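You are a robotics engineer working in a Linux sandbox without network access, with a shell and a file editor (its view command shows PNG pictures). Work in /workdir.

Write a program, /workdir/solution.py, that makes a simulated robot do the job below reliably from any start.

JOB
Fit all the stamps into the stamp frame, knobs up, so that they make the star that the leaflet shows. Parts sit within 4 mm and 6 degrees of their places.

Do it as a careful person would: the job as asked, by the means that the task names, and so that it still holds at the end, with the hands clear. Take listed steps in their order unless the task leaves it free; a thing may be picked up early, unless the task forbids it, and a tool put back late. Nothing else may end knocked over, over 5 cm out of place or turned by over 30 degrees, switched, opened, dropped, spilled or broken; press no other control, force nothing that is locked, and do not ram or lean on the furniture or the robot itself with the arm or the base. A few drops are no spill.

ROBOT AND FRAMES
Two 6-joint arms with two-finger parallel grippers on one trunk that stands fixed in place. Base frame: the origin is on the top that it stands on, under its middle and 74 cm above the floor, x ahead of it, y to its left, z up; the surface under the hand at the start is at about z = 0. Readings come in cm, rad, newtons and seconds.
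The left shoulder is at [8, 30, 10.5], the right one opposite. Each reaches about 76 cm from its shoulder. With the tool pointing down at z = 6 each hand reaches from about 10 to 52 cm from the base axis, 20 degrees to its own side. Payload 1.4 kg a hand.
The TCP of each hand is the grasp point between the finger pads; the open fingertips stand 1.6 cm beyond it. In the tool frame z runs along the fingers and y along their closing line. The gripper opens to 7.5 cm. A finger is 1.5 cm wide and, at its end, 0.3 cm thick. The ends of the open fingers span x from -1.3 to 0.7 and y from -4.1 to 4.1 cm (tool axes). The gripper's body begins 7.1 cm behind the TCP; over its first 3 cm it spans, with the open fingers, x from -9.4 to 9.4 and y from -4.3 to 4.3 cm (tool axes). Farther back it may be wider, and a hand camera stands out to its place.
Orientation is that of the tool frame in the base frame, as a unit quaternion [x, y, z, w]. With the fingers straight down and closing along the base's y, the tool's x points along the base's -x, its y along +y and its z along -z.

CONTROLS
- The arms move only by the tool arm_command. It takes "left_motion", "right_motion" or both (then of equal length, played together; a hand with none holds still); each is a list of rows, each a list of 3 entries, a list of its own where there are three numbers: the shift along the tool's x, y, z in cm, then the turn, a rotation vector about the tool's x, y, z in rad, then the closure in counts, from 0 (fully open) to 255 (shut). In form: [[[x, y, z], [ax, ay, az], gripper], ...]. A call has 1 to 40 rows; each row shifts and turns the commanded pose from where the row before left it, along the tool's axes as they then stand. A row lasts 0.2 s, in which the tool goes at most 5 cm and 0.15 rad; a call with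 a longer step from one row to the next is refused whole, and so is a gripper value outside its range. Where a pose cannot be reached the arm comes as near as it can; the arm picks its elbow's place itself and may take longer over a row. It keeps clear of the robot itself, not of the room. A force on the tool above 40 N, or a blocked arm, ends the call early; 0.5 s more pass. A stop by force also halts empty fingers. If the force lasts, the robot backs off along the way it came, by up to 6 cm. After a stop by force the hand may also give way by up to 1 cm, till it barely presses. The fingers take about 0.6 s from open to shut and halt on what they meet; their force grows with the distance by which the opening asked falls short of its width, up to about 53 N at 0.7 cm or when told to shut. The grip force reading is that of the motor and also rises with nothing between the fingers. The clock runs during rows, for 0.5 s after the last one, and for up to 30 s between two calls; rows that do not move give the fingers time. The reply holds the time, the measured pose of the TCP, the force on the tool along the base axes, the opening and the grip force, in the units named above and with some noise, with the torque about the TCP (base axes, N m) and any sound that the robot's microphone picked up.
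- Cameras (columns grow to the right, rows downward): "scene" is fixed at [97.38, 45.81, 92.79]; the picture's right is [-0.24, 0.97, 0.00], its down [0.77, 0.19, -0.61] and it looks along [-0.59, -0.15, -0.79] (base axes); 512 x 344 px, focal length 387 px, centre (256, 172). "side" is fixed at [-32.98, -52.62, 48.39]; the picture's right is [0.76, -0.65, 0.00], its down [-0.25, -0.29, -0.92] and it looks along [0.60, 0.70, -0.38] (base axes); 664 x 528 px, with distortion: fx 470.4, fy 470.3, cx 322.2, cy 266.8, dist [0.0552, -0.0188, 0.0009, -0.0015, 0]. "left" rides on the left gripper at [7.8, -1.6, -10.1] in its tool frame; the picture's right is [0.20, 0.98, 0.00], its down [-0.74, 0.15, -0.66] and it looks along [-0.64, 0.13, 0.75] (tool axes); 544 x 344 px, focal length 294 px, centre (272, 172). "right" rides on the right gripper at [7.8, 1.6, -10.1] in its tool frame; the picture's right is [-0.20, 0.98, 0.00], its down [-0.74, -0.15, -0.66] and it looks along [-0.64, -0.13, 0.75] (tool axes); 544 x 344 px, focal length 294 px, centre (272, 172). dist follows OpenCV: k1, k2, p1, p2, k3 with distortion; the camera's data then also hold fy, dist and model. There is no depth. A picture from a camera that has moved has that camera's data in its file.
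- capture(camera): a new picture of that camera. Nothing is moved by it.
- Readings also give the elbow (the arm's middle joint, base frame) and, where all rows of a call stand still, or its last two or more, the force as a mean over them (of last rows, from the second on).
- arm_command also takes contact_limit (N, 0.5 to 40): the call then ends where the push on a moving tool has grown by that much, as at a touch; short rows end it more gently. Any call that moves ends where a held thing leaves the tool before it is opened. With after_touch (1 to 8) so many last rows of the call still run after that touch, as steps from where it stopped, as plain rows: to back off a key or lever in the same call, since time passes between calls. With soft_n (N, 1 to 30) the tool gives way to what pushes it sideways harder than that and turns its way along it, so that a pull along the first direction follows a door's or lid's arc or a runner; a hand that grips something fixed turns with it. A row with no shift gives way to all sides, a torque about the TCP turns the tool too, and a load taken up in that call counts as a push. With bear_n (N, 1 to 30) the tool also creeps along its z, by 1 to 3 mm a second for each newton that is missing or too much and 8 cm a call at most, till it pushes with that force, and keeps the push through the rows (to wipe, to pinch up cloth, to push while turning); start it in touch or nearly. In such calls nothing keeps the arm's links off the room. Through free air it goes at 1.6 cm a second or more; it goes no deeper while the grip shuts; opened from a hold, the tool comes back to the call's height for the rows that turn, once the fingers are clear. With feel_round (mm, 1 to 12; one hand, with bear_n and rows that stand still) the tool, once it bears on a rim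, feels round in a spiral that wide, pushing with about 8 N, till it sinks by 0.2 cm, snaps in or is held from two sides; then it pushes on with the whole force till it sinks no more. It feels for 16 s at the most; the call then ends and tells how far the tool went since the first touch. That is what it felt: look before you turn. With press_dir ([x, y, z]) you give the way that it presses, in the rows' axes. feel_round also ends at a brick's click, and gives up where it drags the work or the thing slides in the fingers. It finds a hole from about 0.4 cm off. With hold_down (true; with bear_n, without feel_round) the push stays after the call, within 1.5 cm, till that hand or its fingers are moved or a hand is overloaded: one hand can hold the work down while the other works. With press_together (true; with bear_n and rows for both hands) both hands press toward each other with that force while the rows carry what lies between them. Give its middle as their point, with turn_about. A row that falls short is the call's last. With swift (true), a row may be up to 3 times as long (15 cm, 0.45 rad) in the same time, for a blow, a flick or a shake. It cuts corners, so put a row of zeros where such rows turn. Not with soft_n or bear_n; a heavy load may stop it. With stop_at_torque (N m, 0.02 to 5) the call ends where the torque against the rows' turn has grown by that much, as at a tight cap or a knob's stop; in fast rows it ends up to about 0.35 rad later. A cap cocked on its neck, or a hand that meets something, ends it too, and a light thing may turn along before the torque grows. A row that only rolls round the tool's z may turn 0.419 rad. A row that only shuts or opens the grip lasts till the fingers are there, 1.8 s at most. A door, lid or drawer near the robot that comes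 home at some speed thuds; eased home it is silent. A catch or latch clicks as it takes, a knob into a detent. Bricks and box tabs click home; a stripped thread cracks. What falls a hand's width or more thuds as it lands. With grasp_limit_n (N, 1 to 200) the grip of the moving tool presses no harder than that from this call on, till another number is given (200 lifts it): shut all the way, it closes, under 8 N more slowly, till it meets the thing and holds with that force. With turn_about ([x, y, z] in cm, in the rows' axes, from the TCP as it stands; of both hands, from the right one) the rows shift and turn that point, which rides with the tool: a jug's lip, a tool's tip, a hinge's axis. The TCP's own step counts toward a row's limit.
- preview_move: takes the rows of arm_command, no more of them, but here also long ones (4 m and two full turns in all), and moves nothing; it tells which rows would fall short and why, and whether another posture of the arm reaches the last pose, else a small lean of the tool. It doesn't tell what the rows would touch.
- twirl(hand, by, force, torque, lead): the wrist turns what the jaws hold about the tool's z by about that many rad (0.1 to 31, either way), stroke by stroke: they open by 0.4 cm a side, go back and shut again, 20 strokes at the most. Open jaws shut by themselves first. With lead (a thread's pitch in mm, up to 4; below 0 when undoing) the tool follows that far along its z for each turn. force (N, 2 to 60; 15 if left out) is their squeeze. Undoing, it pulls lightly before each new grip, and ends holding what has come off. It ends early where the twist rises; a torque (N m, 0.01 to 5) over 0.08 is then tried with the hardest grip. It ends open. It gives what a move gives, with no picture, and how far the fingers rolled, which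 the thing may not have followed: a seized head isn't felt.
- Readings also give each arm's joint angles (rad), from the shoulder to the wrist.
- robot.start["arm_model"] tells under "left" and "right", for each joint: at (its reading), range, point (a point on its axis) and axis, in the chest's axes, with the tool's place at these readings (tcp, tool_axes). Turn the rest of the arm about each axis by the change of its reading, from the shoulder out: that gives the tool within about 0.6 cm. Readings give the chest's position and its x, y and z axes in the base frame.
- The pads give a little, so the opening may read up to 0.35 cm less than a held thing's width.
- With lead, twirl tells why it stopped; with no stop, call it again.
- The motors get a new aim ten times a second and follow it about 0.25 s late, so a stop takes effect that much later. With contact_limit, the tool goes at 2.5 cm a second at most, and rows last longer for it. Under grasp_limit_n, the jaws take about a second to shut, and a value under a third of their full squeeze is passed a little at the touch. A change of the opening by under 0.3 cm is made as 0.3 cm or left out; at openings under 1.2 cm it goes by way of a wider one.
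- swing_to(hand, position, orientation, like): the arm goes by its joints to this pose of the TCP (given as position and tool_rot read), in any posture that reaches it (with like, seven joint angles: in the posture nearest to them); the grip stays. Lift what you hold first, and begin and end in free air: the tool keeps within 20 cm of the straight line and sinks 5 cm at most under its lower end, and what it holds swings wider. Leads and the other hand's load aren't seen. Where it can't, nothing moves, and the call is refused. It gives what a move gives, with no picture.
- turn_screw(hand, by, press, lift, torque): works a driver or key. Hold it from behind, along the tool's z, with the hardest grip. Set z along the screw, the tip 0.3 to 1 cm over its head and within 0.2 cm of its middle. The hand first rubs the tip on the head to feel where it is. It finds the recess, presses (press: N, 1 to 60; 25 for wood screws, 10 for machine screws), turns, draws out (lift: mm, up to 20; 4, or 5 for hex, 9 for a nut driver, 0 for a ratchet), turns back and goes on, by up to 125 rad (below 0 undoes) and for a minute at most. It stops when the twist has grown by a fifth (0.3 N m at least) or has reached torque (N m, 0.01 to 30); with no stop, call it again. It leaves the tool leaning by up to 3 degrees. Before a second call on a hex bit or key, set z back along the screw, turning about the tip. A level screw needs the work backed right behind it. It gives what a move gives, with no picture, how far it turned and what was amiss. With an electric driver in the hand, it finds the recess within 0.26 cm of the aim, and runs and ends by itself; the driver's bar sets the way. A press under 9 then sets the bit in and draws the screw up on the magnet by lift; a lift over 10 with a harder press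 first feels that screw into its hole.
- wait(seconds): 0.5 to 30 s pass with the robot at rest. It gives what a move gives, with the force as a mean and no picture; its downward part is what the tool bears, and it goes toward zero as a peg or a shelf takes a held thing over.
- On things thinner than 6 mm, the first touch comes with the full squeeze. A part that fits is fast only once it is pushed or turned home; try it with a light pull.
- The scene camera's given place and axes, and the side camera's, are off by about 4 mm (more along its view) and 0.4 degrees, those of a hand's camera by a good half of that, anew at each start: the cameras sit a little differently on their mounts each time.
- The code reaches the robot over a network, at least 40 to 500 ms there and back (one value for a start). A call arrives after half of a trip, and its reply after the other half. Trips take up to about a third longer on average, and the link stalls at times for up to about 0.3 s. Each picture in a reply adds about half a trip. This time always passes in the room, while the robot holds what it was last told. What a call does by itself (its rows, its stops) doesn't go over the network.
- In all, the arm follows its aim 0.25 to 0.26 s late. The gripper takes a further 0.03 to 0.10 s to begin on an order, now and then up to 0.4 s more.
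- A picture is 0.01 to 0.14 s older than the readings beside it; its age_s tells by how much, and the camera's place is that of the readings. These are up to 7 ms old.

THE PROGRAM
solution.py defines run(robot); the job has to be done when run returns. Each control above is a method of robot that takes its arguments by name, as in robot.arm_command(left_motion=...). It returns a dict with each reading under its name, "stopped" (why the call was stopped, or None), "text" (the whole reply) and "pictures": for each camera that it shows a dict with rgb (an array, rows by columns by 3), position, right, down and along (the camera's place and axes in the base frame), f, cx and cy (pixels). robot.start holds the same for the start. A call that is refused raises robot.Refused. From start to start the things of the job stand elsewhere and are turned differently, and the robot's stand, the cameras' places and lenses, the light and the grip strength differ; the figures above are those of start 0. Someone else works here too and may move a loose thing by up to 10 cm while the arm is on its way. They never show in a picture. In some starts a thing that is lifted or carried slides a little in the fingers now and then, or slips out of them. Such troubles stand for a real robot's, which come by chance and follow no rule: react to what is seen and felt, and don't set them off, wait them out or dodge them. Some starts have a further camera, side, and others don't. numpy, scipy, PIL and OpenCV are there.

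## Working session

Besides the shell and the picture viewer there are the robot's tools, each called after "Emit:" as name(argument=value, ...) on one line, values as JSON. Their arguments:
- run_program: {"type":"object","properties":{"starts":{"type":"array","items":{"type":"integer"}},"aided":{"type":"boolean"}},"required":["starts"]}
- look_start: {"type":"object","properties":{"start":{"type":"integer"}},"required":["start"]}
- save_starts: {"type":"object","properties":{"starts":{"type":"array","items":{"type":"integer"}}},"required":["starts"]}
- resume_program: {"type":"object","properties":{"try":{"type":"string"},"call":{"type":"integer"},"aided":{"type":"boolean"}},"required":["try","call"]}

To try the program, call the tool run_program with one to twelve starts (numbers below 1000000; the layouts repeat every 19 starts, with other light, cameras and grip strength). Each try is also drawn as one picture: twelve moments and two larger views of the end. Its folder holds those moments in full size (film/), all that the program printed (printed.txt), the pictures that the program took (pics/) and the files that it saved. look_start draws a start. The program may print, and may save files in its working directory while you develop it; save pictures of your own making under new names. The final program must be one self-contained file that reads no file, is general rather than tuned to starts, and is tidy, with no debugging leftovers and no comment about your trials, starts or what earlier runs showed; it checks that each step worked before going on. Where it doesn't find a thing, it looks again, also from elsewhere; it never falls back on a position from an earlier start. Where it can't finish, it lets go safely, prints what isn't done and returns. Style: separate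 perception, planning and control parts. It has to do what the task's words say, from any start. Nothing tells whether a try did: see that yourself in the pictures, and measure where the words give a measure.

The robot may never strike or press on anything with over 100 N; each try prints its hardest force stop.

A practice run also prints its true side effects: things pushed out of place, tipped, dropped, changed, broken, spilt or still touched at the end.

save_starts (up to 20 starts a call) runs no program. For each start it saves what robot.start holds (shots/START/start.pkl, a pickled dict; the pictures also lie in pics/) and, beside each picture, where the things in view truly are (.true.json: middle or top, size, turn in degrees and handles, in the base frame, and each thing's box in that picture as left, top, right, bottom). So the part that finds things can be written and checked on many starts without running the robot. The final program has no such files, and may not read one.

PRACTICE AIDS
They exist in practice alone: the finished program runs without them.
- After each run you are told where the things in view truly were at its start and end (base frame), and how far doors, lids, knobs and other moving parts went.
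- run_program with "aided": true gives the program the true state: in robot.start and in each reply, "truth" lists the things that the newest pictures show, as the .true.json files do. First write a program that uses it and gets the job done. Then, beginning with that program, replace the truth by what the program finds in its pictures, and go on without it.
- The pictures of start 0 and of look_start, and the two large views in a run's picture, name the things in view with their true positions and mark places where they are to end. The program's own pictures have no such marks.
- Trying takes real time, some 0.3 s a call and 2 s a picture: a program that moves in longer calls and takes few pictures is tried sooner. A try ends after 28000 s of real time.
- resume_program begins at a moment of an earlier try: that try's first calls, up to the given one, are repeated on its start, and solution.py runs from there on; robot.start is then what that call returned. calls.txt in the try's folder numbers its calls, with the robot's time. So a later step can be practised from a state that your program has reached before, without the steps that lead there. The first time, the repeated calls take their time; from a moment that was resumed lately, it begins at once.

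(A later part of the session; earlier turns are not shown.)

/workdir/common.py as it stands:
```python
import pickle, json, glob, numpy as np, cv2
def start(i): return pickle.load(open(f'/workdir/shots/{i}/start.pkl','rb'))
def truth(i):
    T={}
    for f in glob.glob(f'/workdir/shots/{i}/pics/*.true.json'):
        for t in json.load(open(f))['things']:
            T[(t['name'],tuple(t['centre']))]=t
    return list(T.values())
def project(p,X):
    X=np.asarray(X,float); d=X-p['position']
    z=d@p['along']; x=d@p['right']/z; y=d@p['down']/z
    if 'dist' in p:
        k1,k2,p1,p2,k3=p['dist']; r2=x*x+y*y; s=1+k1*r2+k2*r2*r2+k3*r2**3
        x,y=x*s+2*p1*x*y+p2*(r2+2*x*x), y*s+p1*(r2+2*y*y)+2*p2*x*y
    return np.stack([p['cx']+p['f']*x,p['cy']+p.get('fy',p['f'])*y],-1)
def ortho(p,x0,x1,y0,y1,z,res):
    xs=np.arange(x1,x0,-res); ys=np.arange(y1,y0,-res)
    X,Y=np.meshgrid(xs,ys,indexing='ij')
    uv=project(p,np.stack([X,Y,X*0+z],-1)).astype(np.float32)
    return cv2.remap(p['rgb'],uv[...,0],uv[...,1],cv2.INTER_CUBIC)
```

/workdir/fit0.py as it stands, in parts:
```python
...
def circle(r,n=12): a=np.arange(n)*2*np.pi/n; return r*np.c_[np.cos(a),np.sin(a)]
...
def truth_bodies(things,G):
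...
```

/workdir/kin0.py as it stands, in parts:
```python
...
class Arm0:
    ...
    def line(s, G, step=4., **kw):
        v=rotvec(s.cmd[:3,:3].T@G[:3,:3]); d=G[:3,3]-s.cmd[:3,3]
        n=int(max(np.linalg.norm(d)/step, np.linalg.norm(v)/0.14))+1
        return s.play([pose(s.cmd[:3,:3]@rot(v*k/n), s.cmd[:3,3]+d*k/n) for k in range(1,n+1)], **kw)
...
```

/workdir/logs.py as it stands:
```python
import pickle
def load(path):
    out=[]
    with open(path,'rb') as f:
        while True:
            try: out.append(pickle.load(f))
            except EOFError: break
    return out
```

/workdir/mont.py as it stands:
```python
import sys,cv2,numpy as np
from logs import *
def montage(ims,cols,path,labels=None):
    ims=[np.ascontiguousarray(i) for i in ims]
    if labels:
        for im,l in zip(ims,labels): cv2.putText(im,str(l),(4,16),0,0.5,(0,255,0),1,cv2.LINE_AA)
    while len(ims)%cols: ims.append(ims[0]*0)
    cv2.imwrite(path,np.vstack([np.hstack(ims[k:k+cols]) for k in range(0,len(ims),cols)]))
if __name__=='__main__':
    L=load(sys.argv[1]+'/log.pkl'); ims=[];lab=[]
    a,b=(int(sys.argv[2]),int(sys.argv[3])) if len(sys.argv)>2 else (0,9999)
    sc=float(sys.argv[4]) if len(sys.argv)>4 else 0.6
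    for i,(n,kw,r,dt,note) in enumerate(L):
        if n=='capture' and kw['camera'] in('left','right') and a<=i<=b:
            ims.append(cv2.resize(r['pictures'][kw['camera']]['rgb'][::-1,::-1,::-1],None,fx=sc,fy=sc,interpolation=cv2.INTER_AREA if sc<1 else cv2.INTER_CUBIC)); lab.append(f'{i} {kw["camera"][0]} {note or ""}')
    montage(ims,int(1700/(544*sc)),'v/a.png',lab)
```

View /workdir/v/a.png

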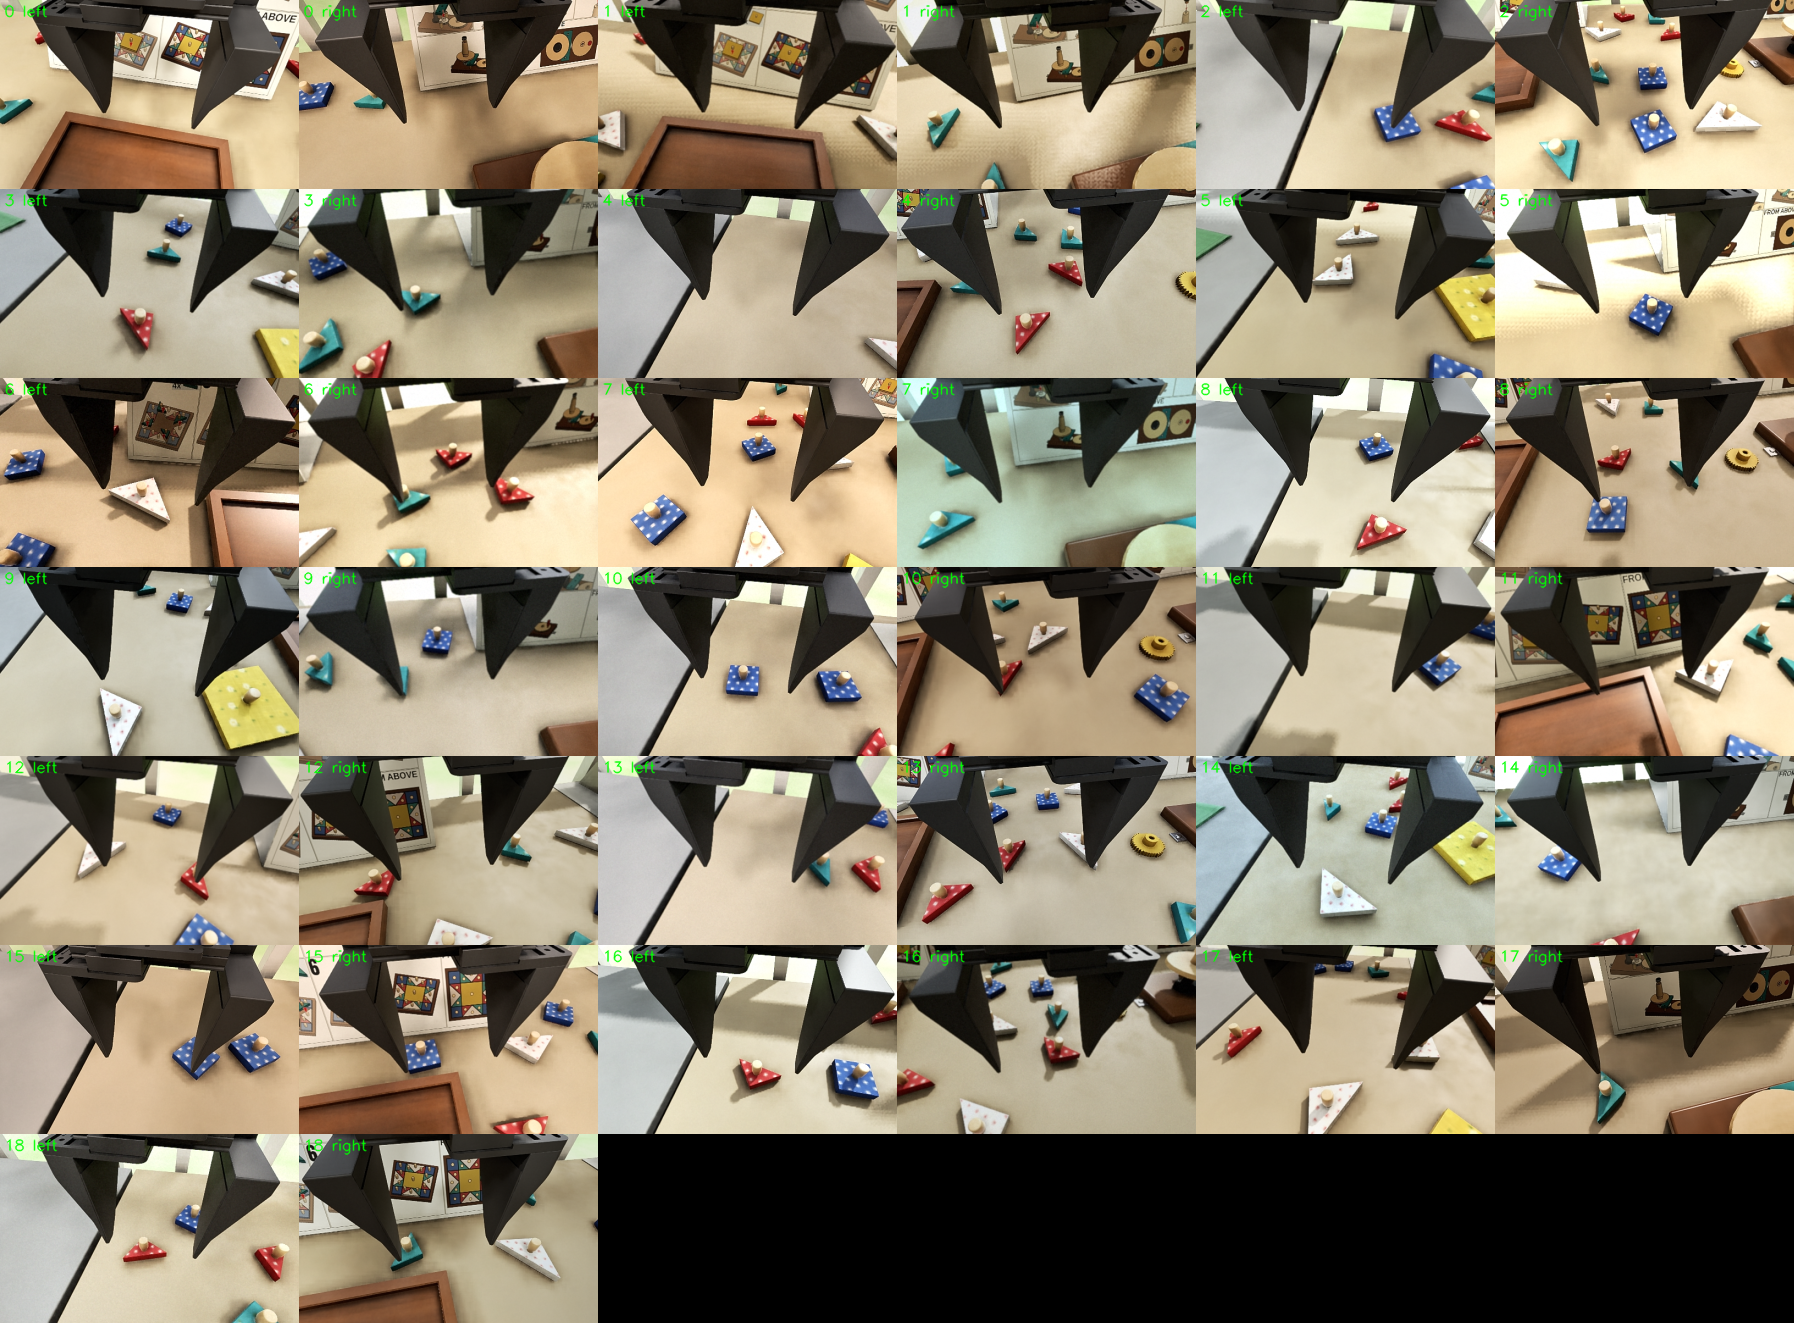

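```bash
cd /workdir; cat > t14.py <<'E'
from common import *; from mont import montage
# chroma scatter of all hand pictures per start: log(R/G), log(B/G)
ims=[];lab=[]
for i in range(19):
  for cam in ('left','right'):
    g=cv2.GaussianBlur(start(i)['pictures'][cam]['rgb'].astype(np.float32),(0,0),.7); m=g.max(2)>50
    l=np.log(g+12); a=(l[...,0]-l[...,1])[m]; b=(l[...,2]-l[...,1])[m]
    u=np.clip((a*55+110).astype(int),0,219); v=np.clip((110-b*55).astype(int),0,219)
    cnt=np.zeros((220,220)); np.add.at(cnt,(v,u),1); col=np.zeros((220,220,3)); np.add.at(col,(v,u),g[m])
    im=np.where(cnt[...,None]>2,col/np.maximum(cnt,1)[...,None],0).astype(np.uint8)[...,::-1].copy()
    for k in (55,110,165): cv2.line(im,(k,0),(k,219),(70,70,70),1); cv2.line(im,(0,k),(219,k),(70,70,70),1)
    cv2.rectangle(im,(0,0),(219,219),(255,255,255),1)
    ims.append(im); lab.append(f'{i} {cam}')
montage(ims,8,'v/a.png',lab)
E
python3 t14.py; python3 mont.py runs/003_start0 0 999 1.5; cp v/a.png v/b.png; python3 t14.py
```

```text
(no output)
```

View /workdir/v/a.png

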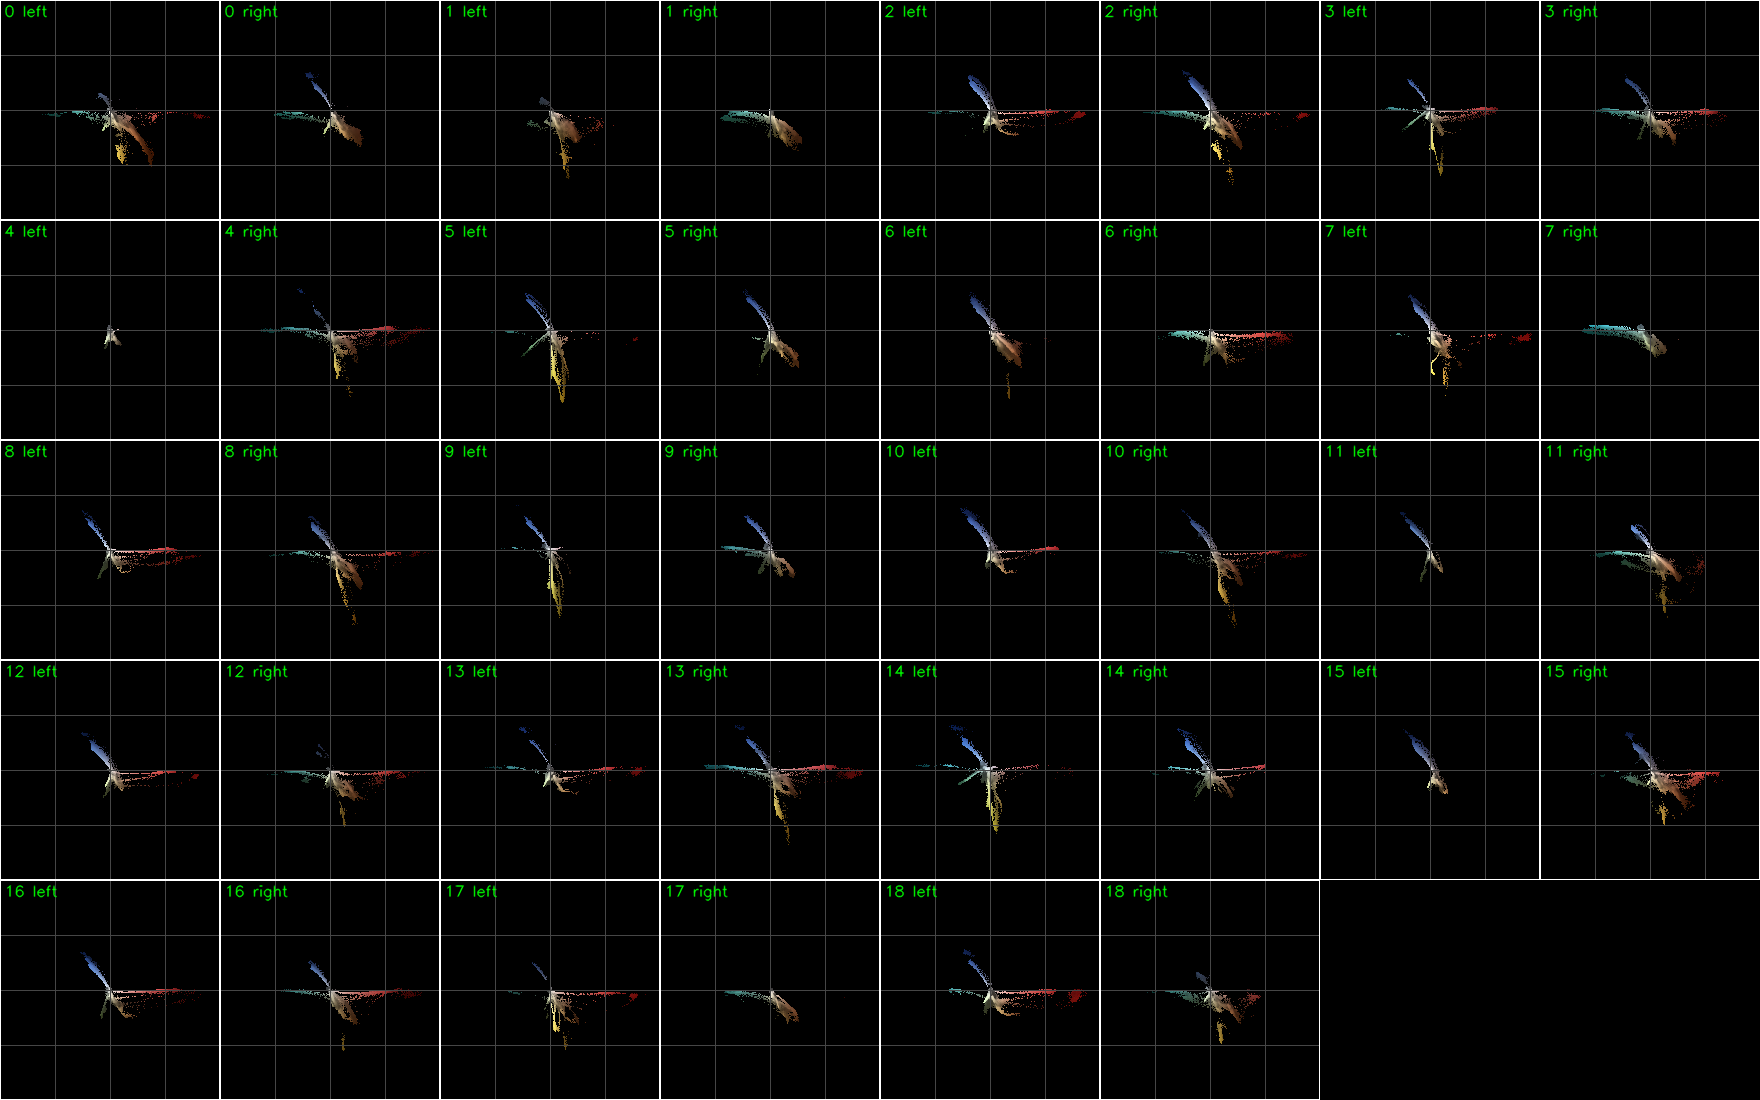

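View /workdir/v/b.png

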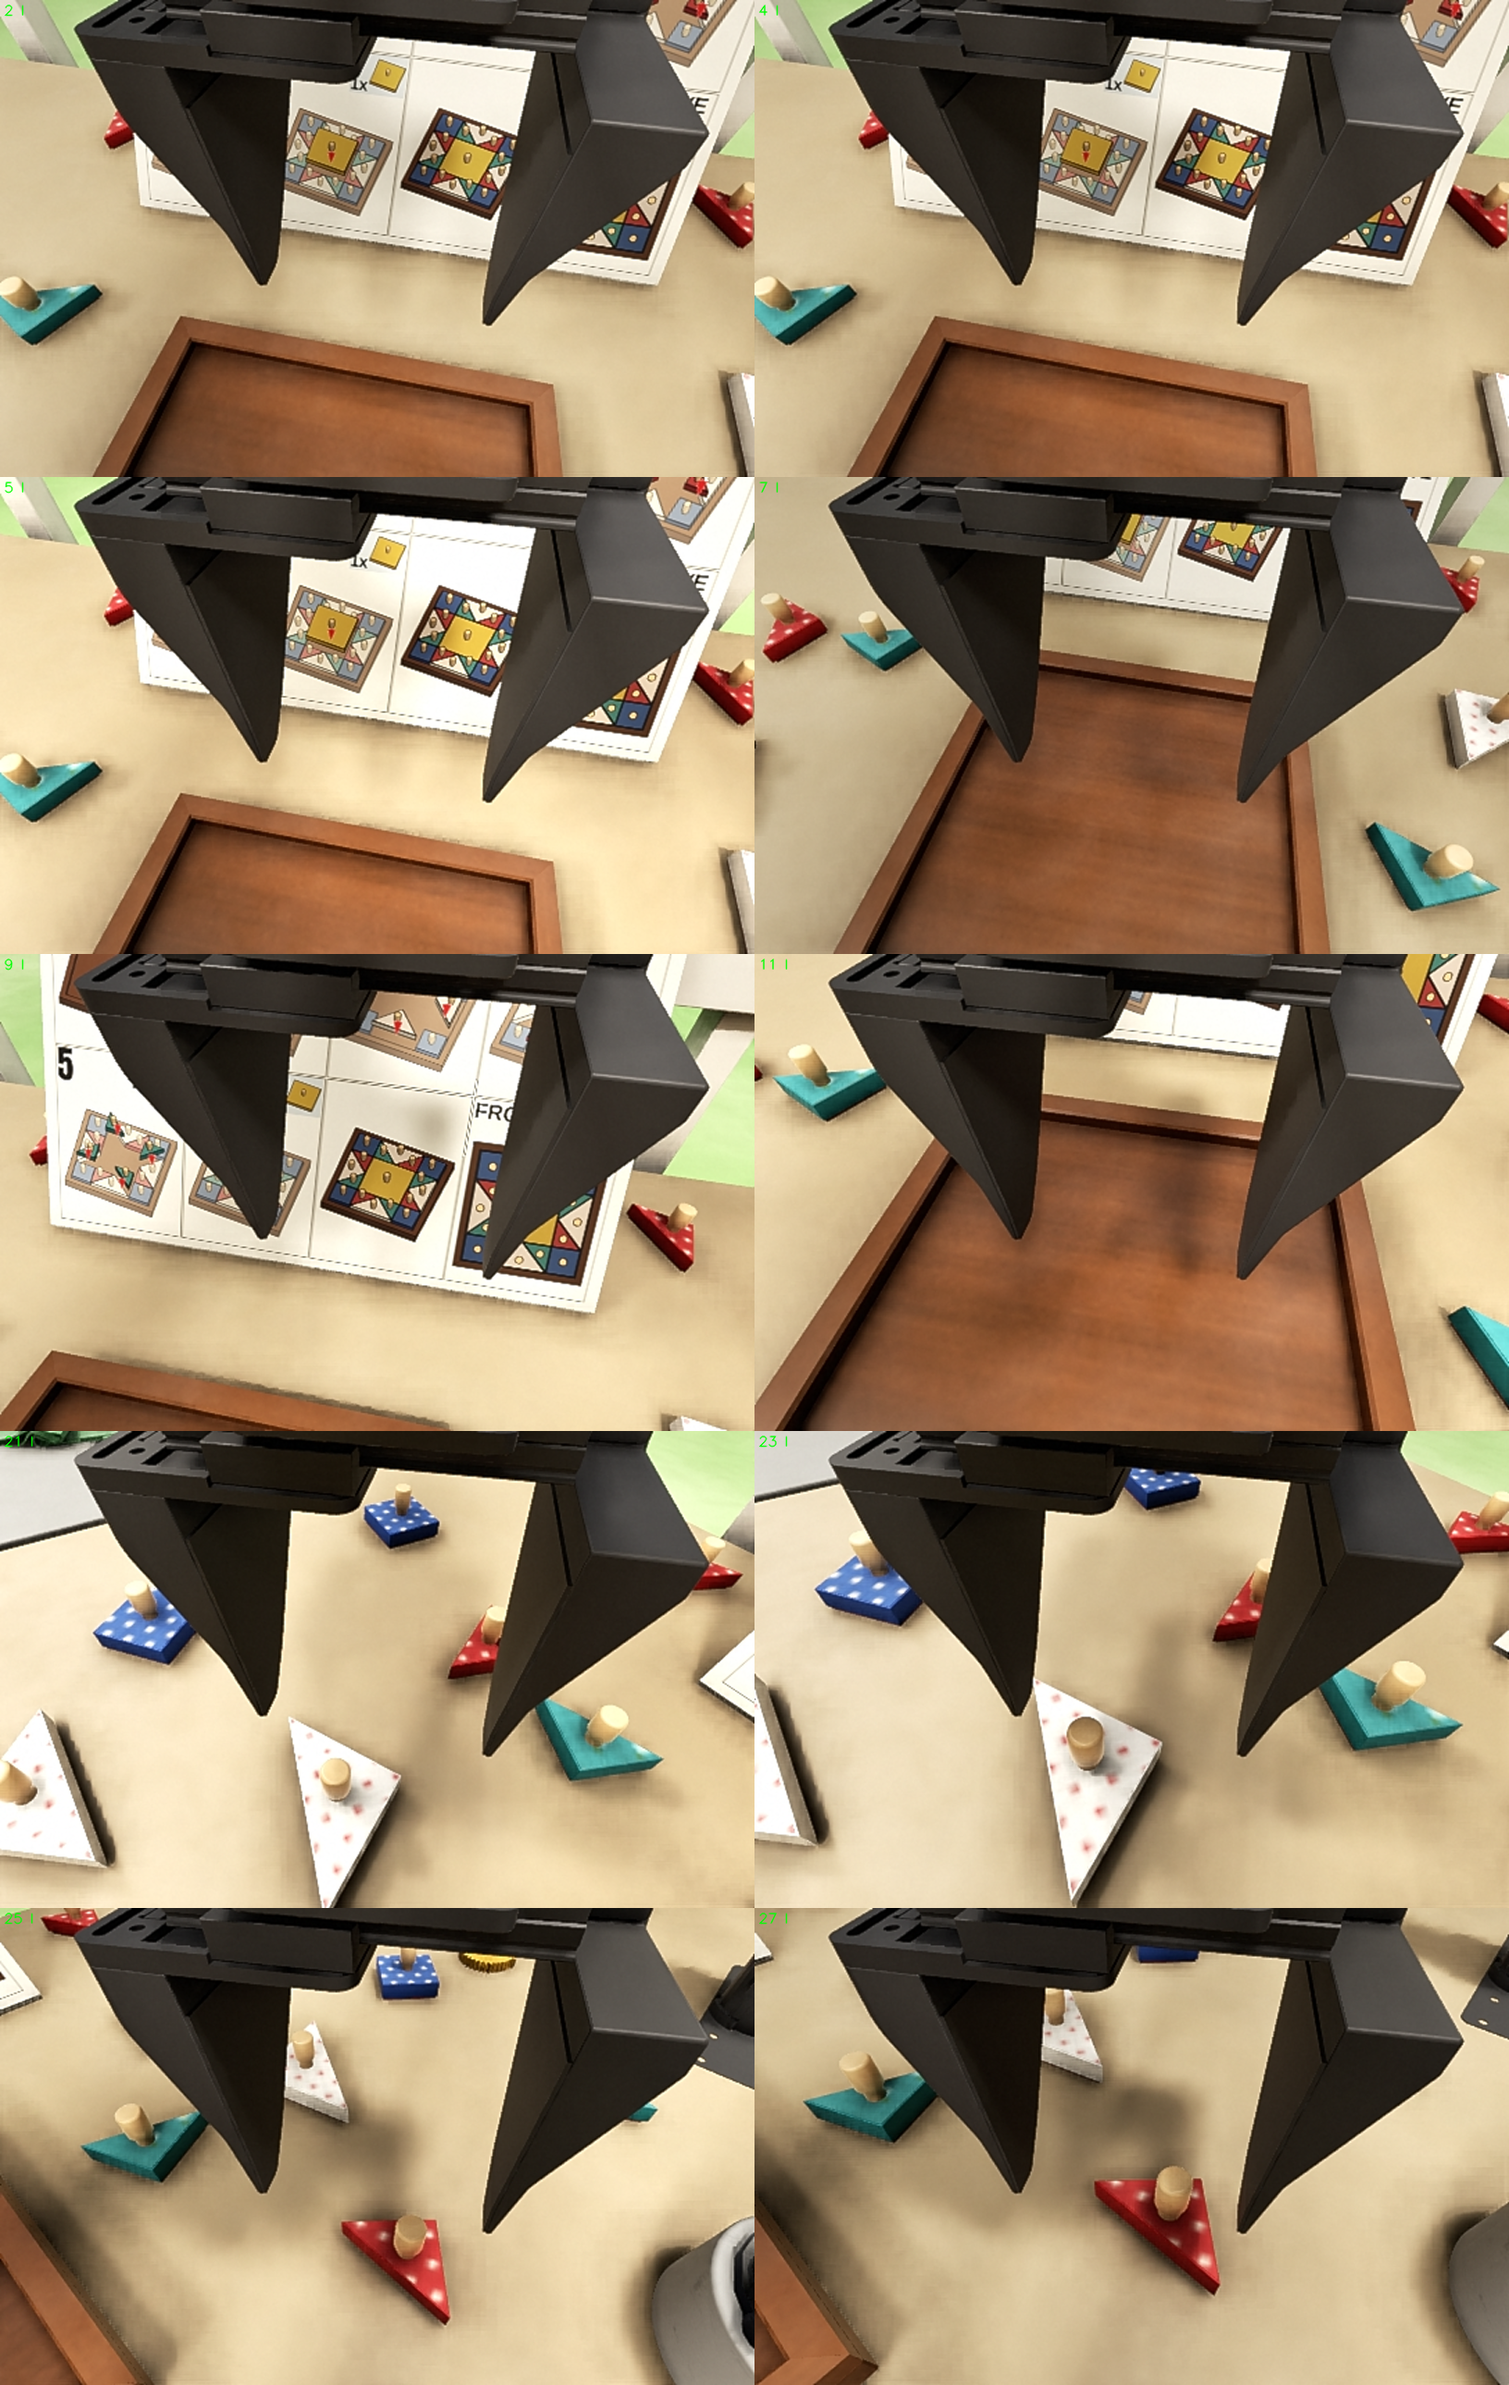

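```bash
cd /workdir; cat > t15.py <<'E'
from common import *; from fit0 import *
np.set_printoptions(precision=1,suppress=True,linewidth=220)
allp=[]
for i in range(19):
    tb=truth_bodies(truth(i),G); fr=[B for k,B in tb if k=='frame'][0]; y0=round(fr[1,3]/10)*10
    out=[]
    for k,B in tb:
        if k=='frame': continue
        p=B[:2,3]; d=[np.hypot(*(p-[6,s*30])) for s in (1,-1)]; allp.append([p[0],p[1]-y0,min(d)])
        if min(d)>60: out.append(f'{k}({p[0]:.0f},{p[1]:.0f}|{p[1]-y0:.0f}) {min(d):.1f}')
    print(i,fr[:2,3],len(tb),out)
A=np.array(allp); print(A.min(0),A.max(0),np.histogram(A[:,2],[0,15,20,45,50,55,60,65,68,75]))
im=np.full((700,1200,3),255,np.uint8)
for x,y,d in A: cv2.circle(im,(int(600-y*8),int(650-x*8)),5,(0,0,255) if d>60 else (0,140,0) if d<48 else (200,100,0),-1)
for y in range(-70,71,10): cv2.line(im,(600-y*8,0),(600-y*8,700),(200,200,200)); cv2.putText(im,str(y),(600-y*8,690),0,.4,(0,0,0))
for x in range(0,80,10): cv2.line(im,(0,650-x*8),(1200,650-x*8),(200,200,200)); cv2.putText(im,str(x),(0,650-x*8),0,.4,(0,0,0))
cv2.imwrite('v/a.png',im)
E
python3 t15.py
```

```text
0 [31.3 30.4] 16 ['sq(47,76|46) 62.0', 'st(63,58|28) 63.2', 'st(62,1|-29) 63.3']
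1 [32.  30.3] 16 ['sq(40,84|54) 64.3', 'st(64,63|33) 67.0']
2 [ 35.  -27.4] 16 ['st(65,17|47) 60.1']
3 [30.8 20. ] 16 []
4 [ 26.9 -18.3] 16 []
5 [35.9 21. ] 16 ['st(61,65|45) 65.2']
6 [34.4 10.4] 16 []
7 [27.2 28.3] 16 ['st(66,63|33) 67.9']
8 [ 30.2 -22.2] 16 ['st(62,8|28) 60.3']
9 [27.5 20.2] 16 ['st(58,61|41) 60.2']
10 [ 31.3 -19.6] 16 []
11 [ 35.6 -20.3] 16 ['sq(63,7|27) 61.8']
12 [31.3 -9.6] 16 []
13 [ 32.2 -21.4] 16 ['sq(66,7|27) 64.8']
14 [32.1 20.3] 16 []
15 [ 31.3 -19.6] 16 []
16 [ 34.2 -16.7] 16 ['st(61,7|27) 60.1']
17 [33.6 30.1] 16 ['sq(57,80|50) 71.3', 'sq(60,72|42) 68.3']
18 [ 29.9 -18.6] 16 []
[  4.4 -52.9  11.4] [66.5 54.4 71.3] (array([ 10,  23, 158,  42,  22,  15,  10,   3,   2]), array([ 0, 15, 20, 45, 50, 55, 60, 65, 68, 75]))
```

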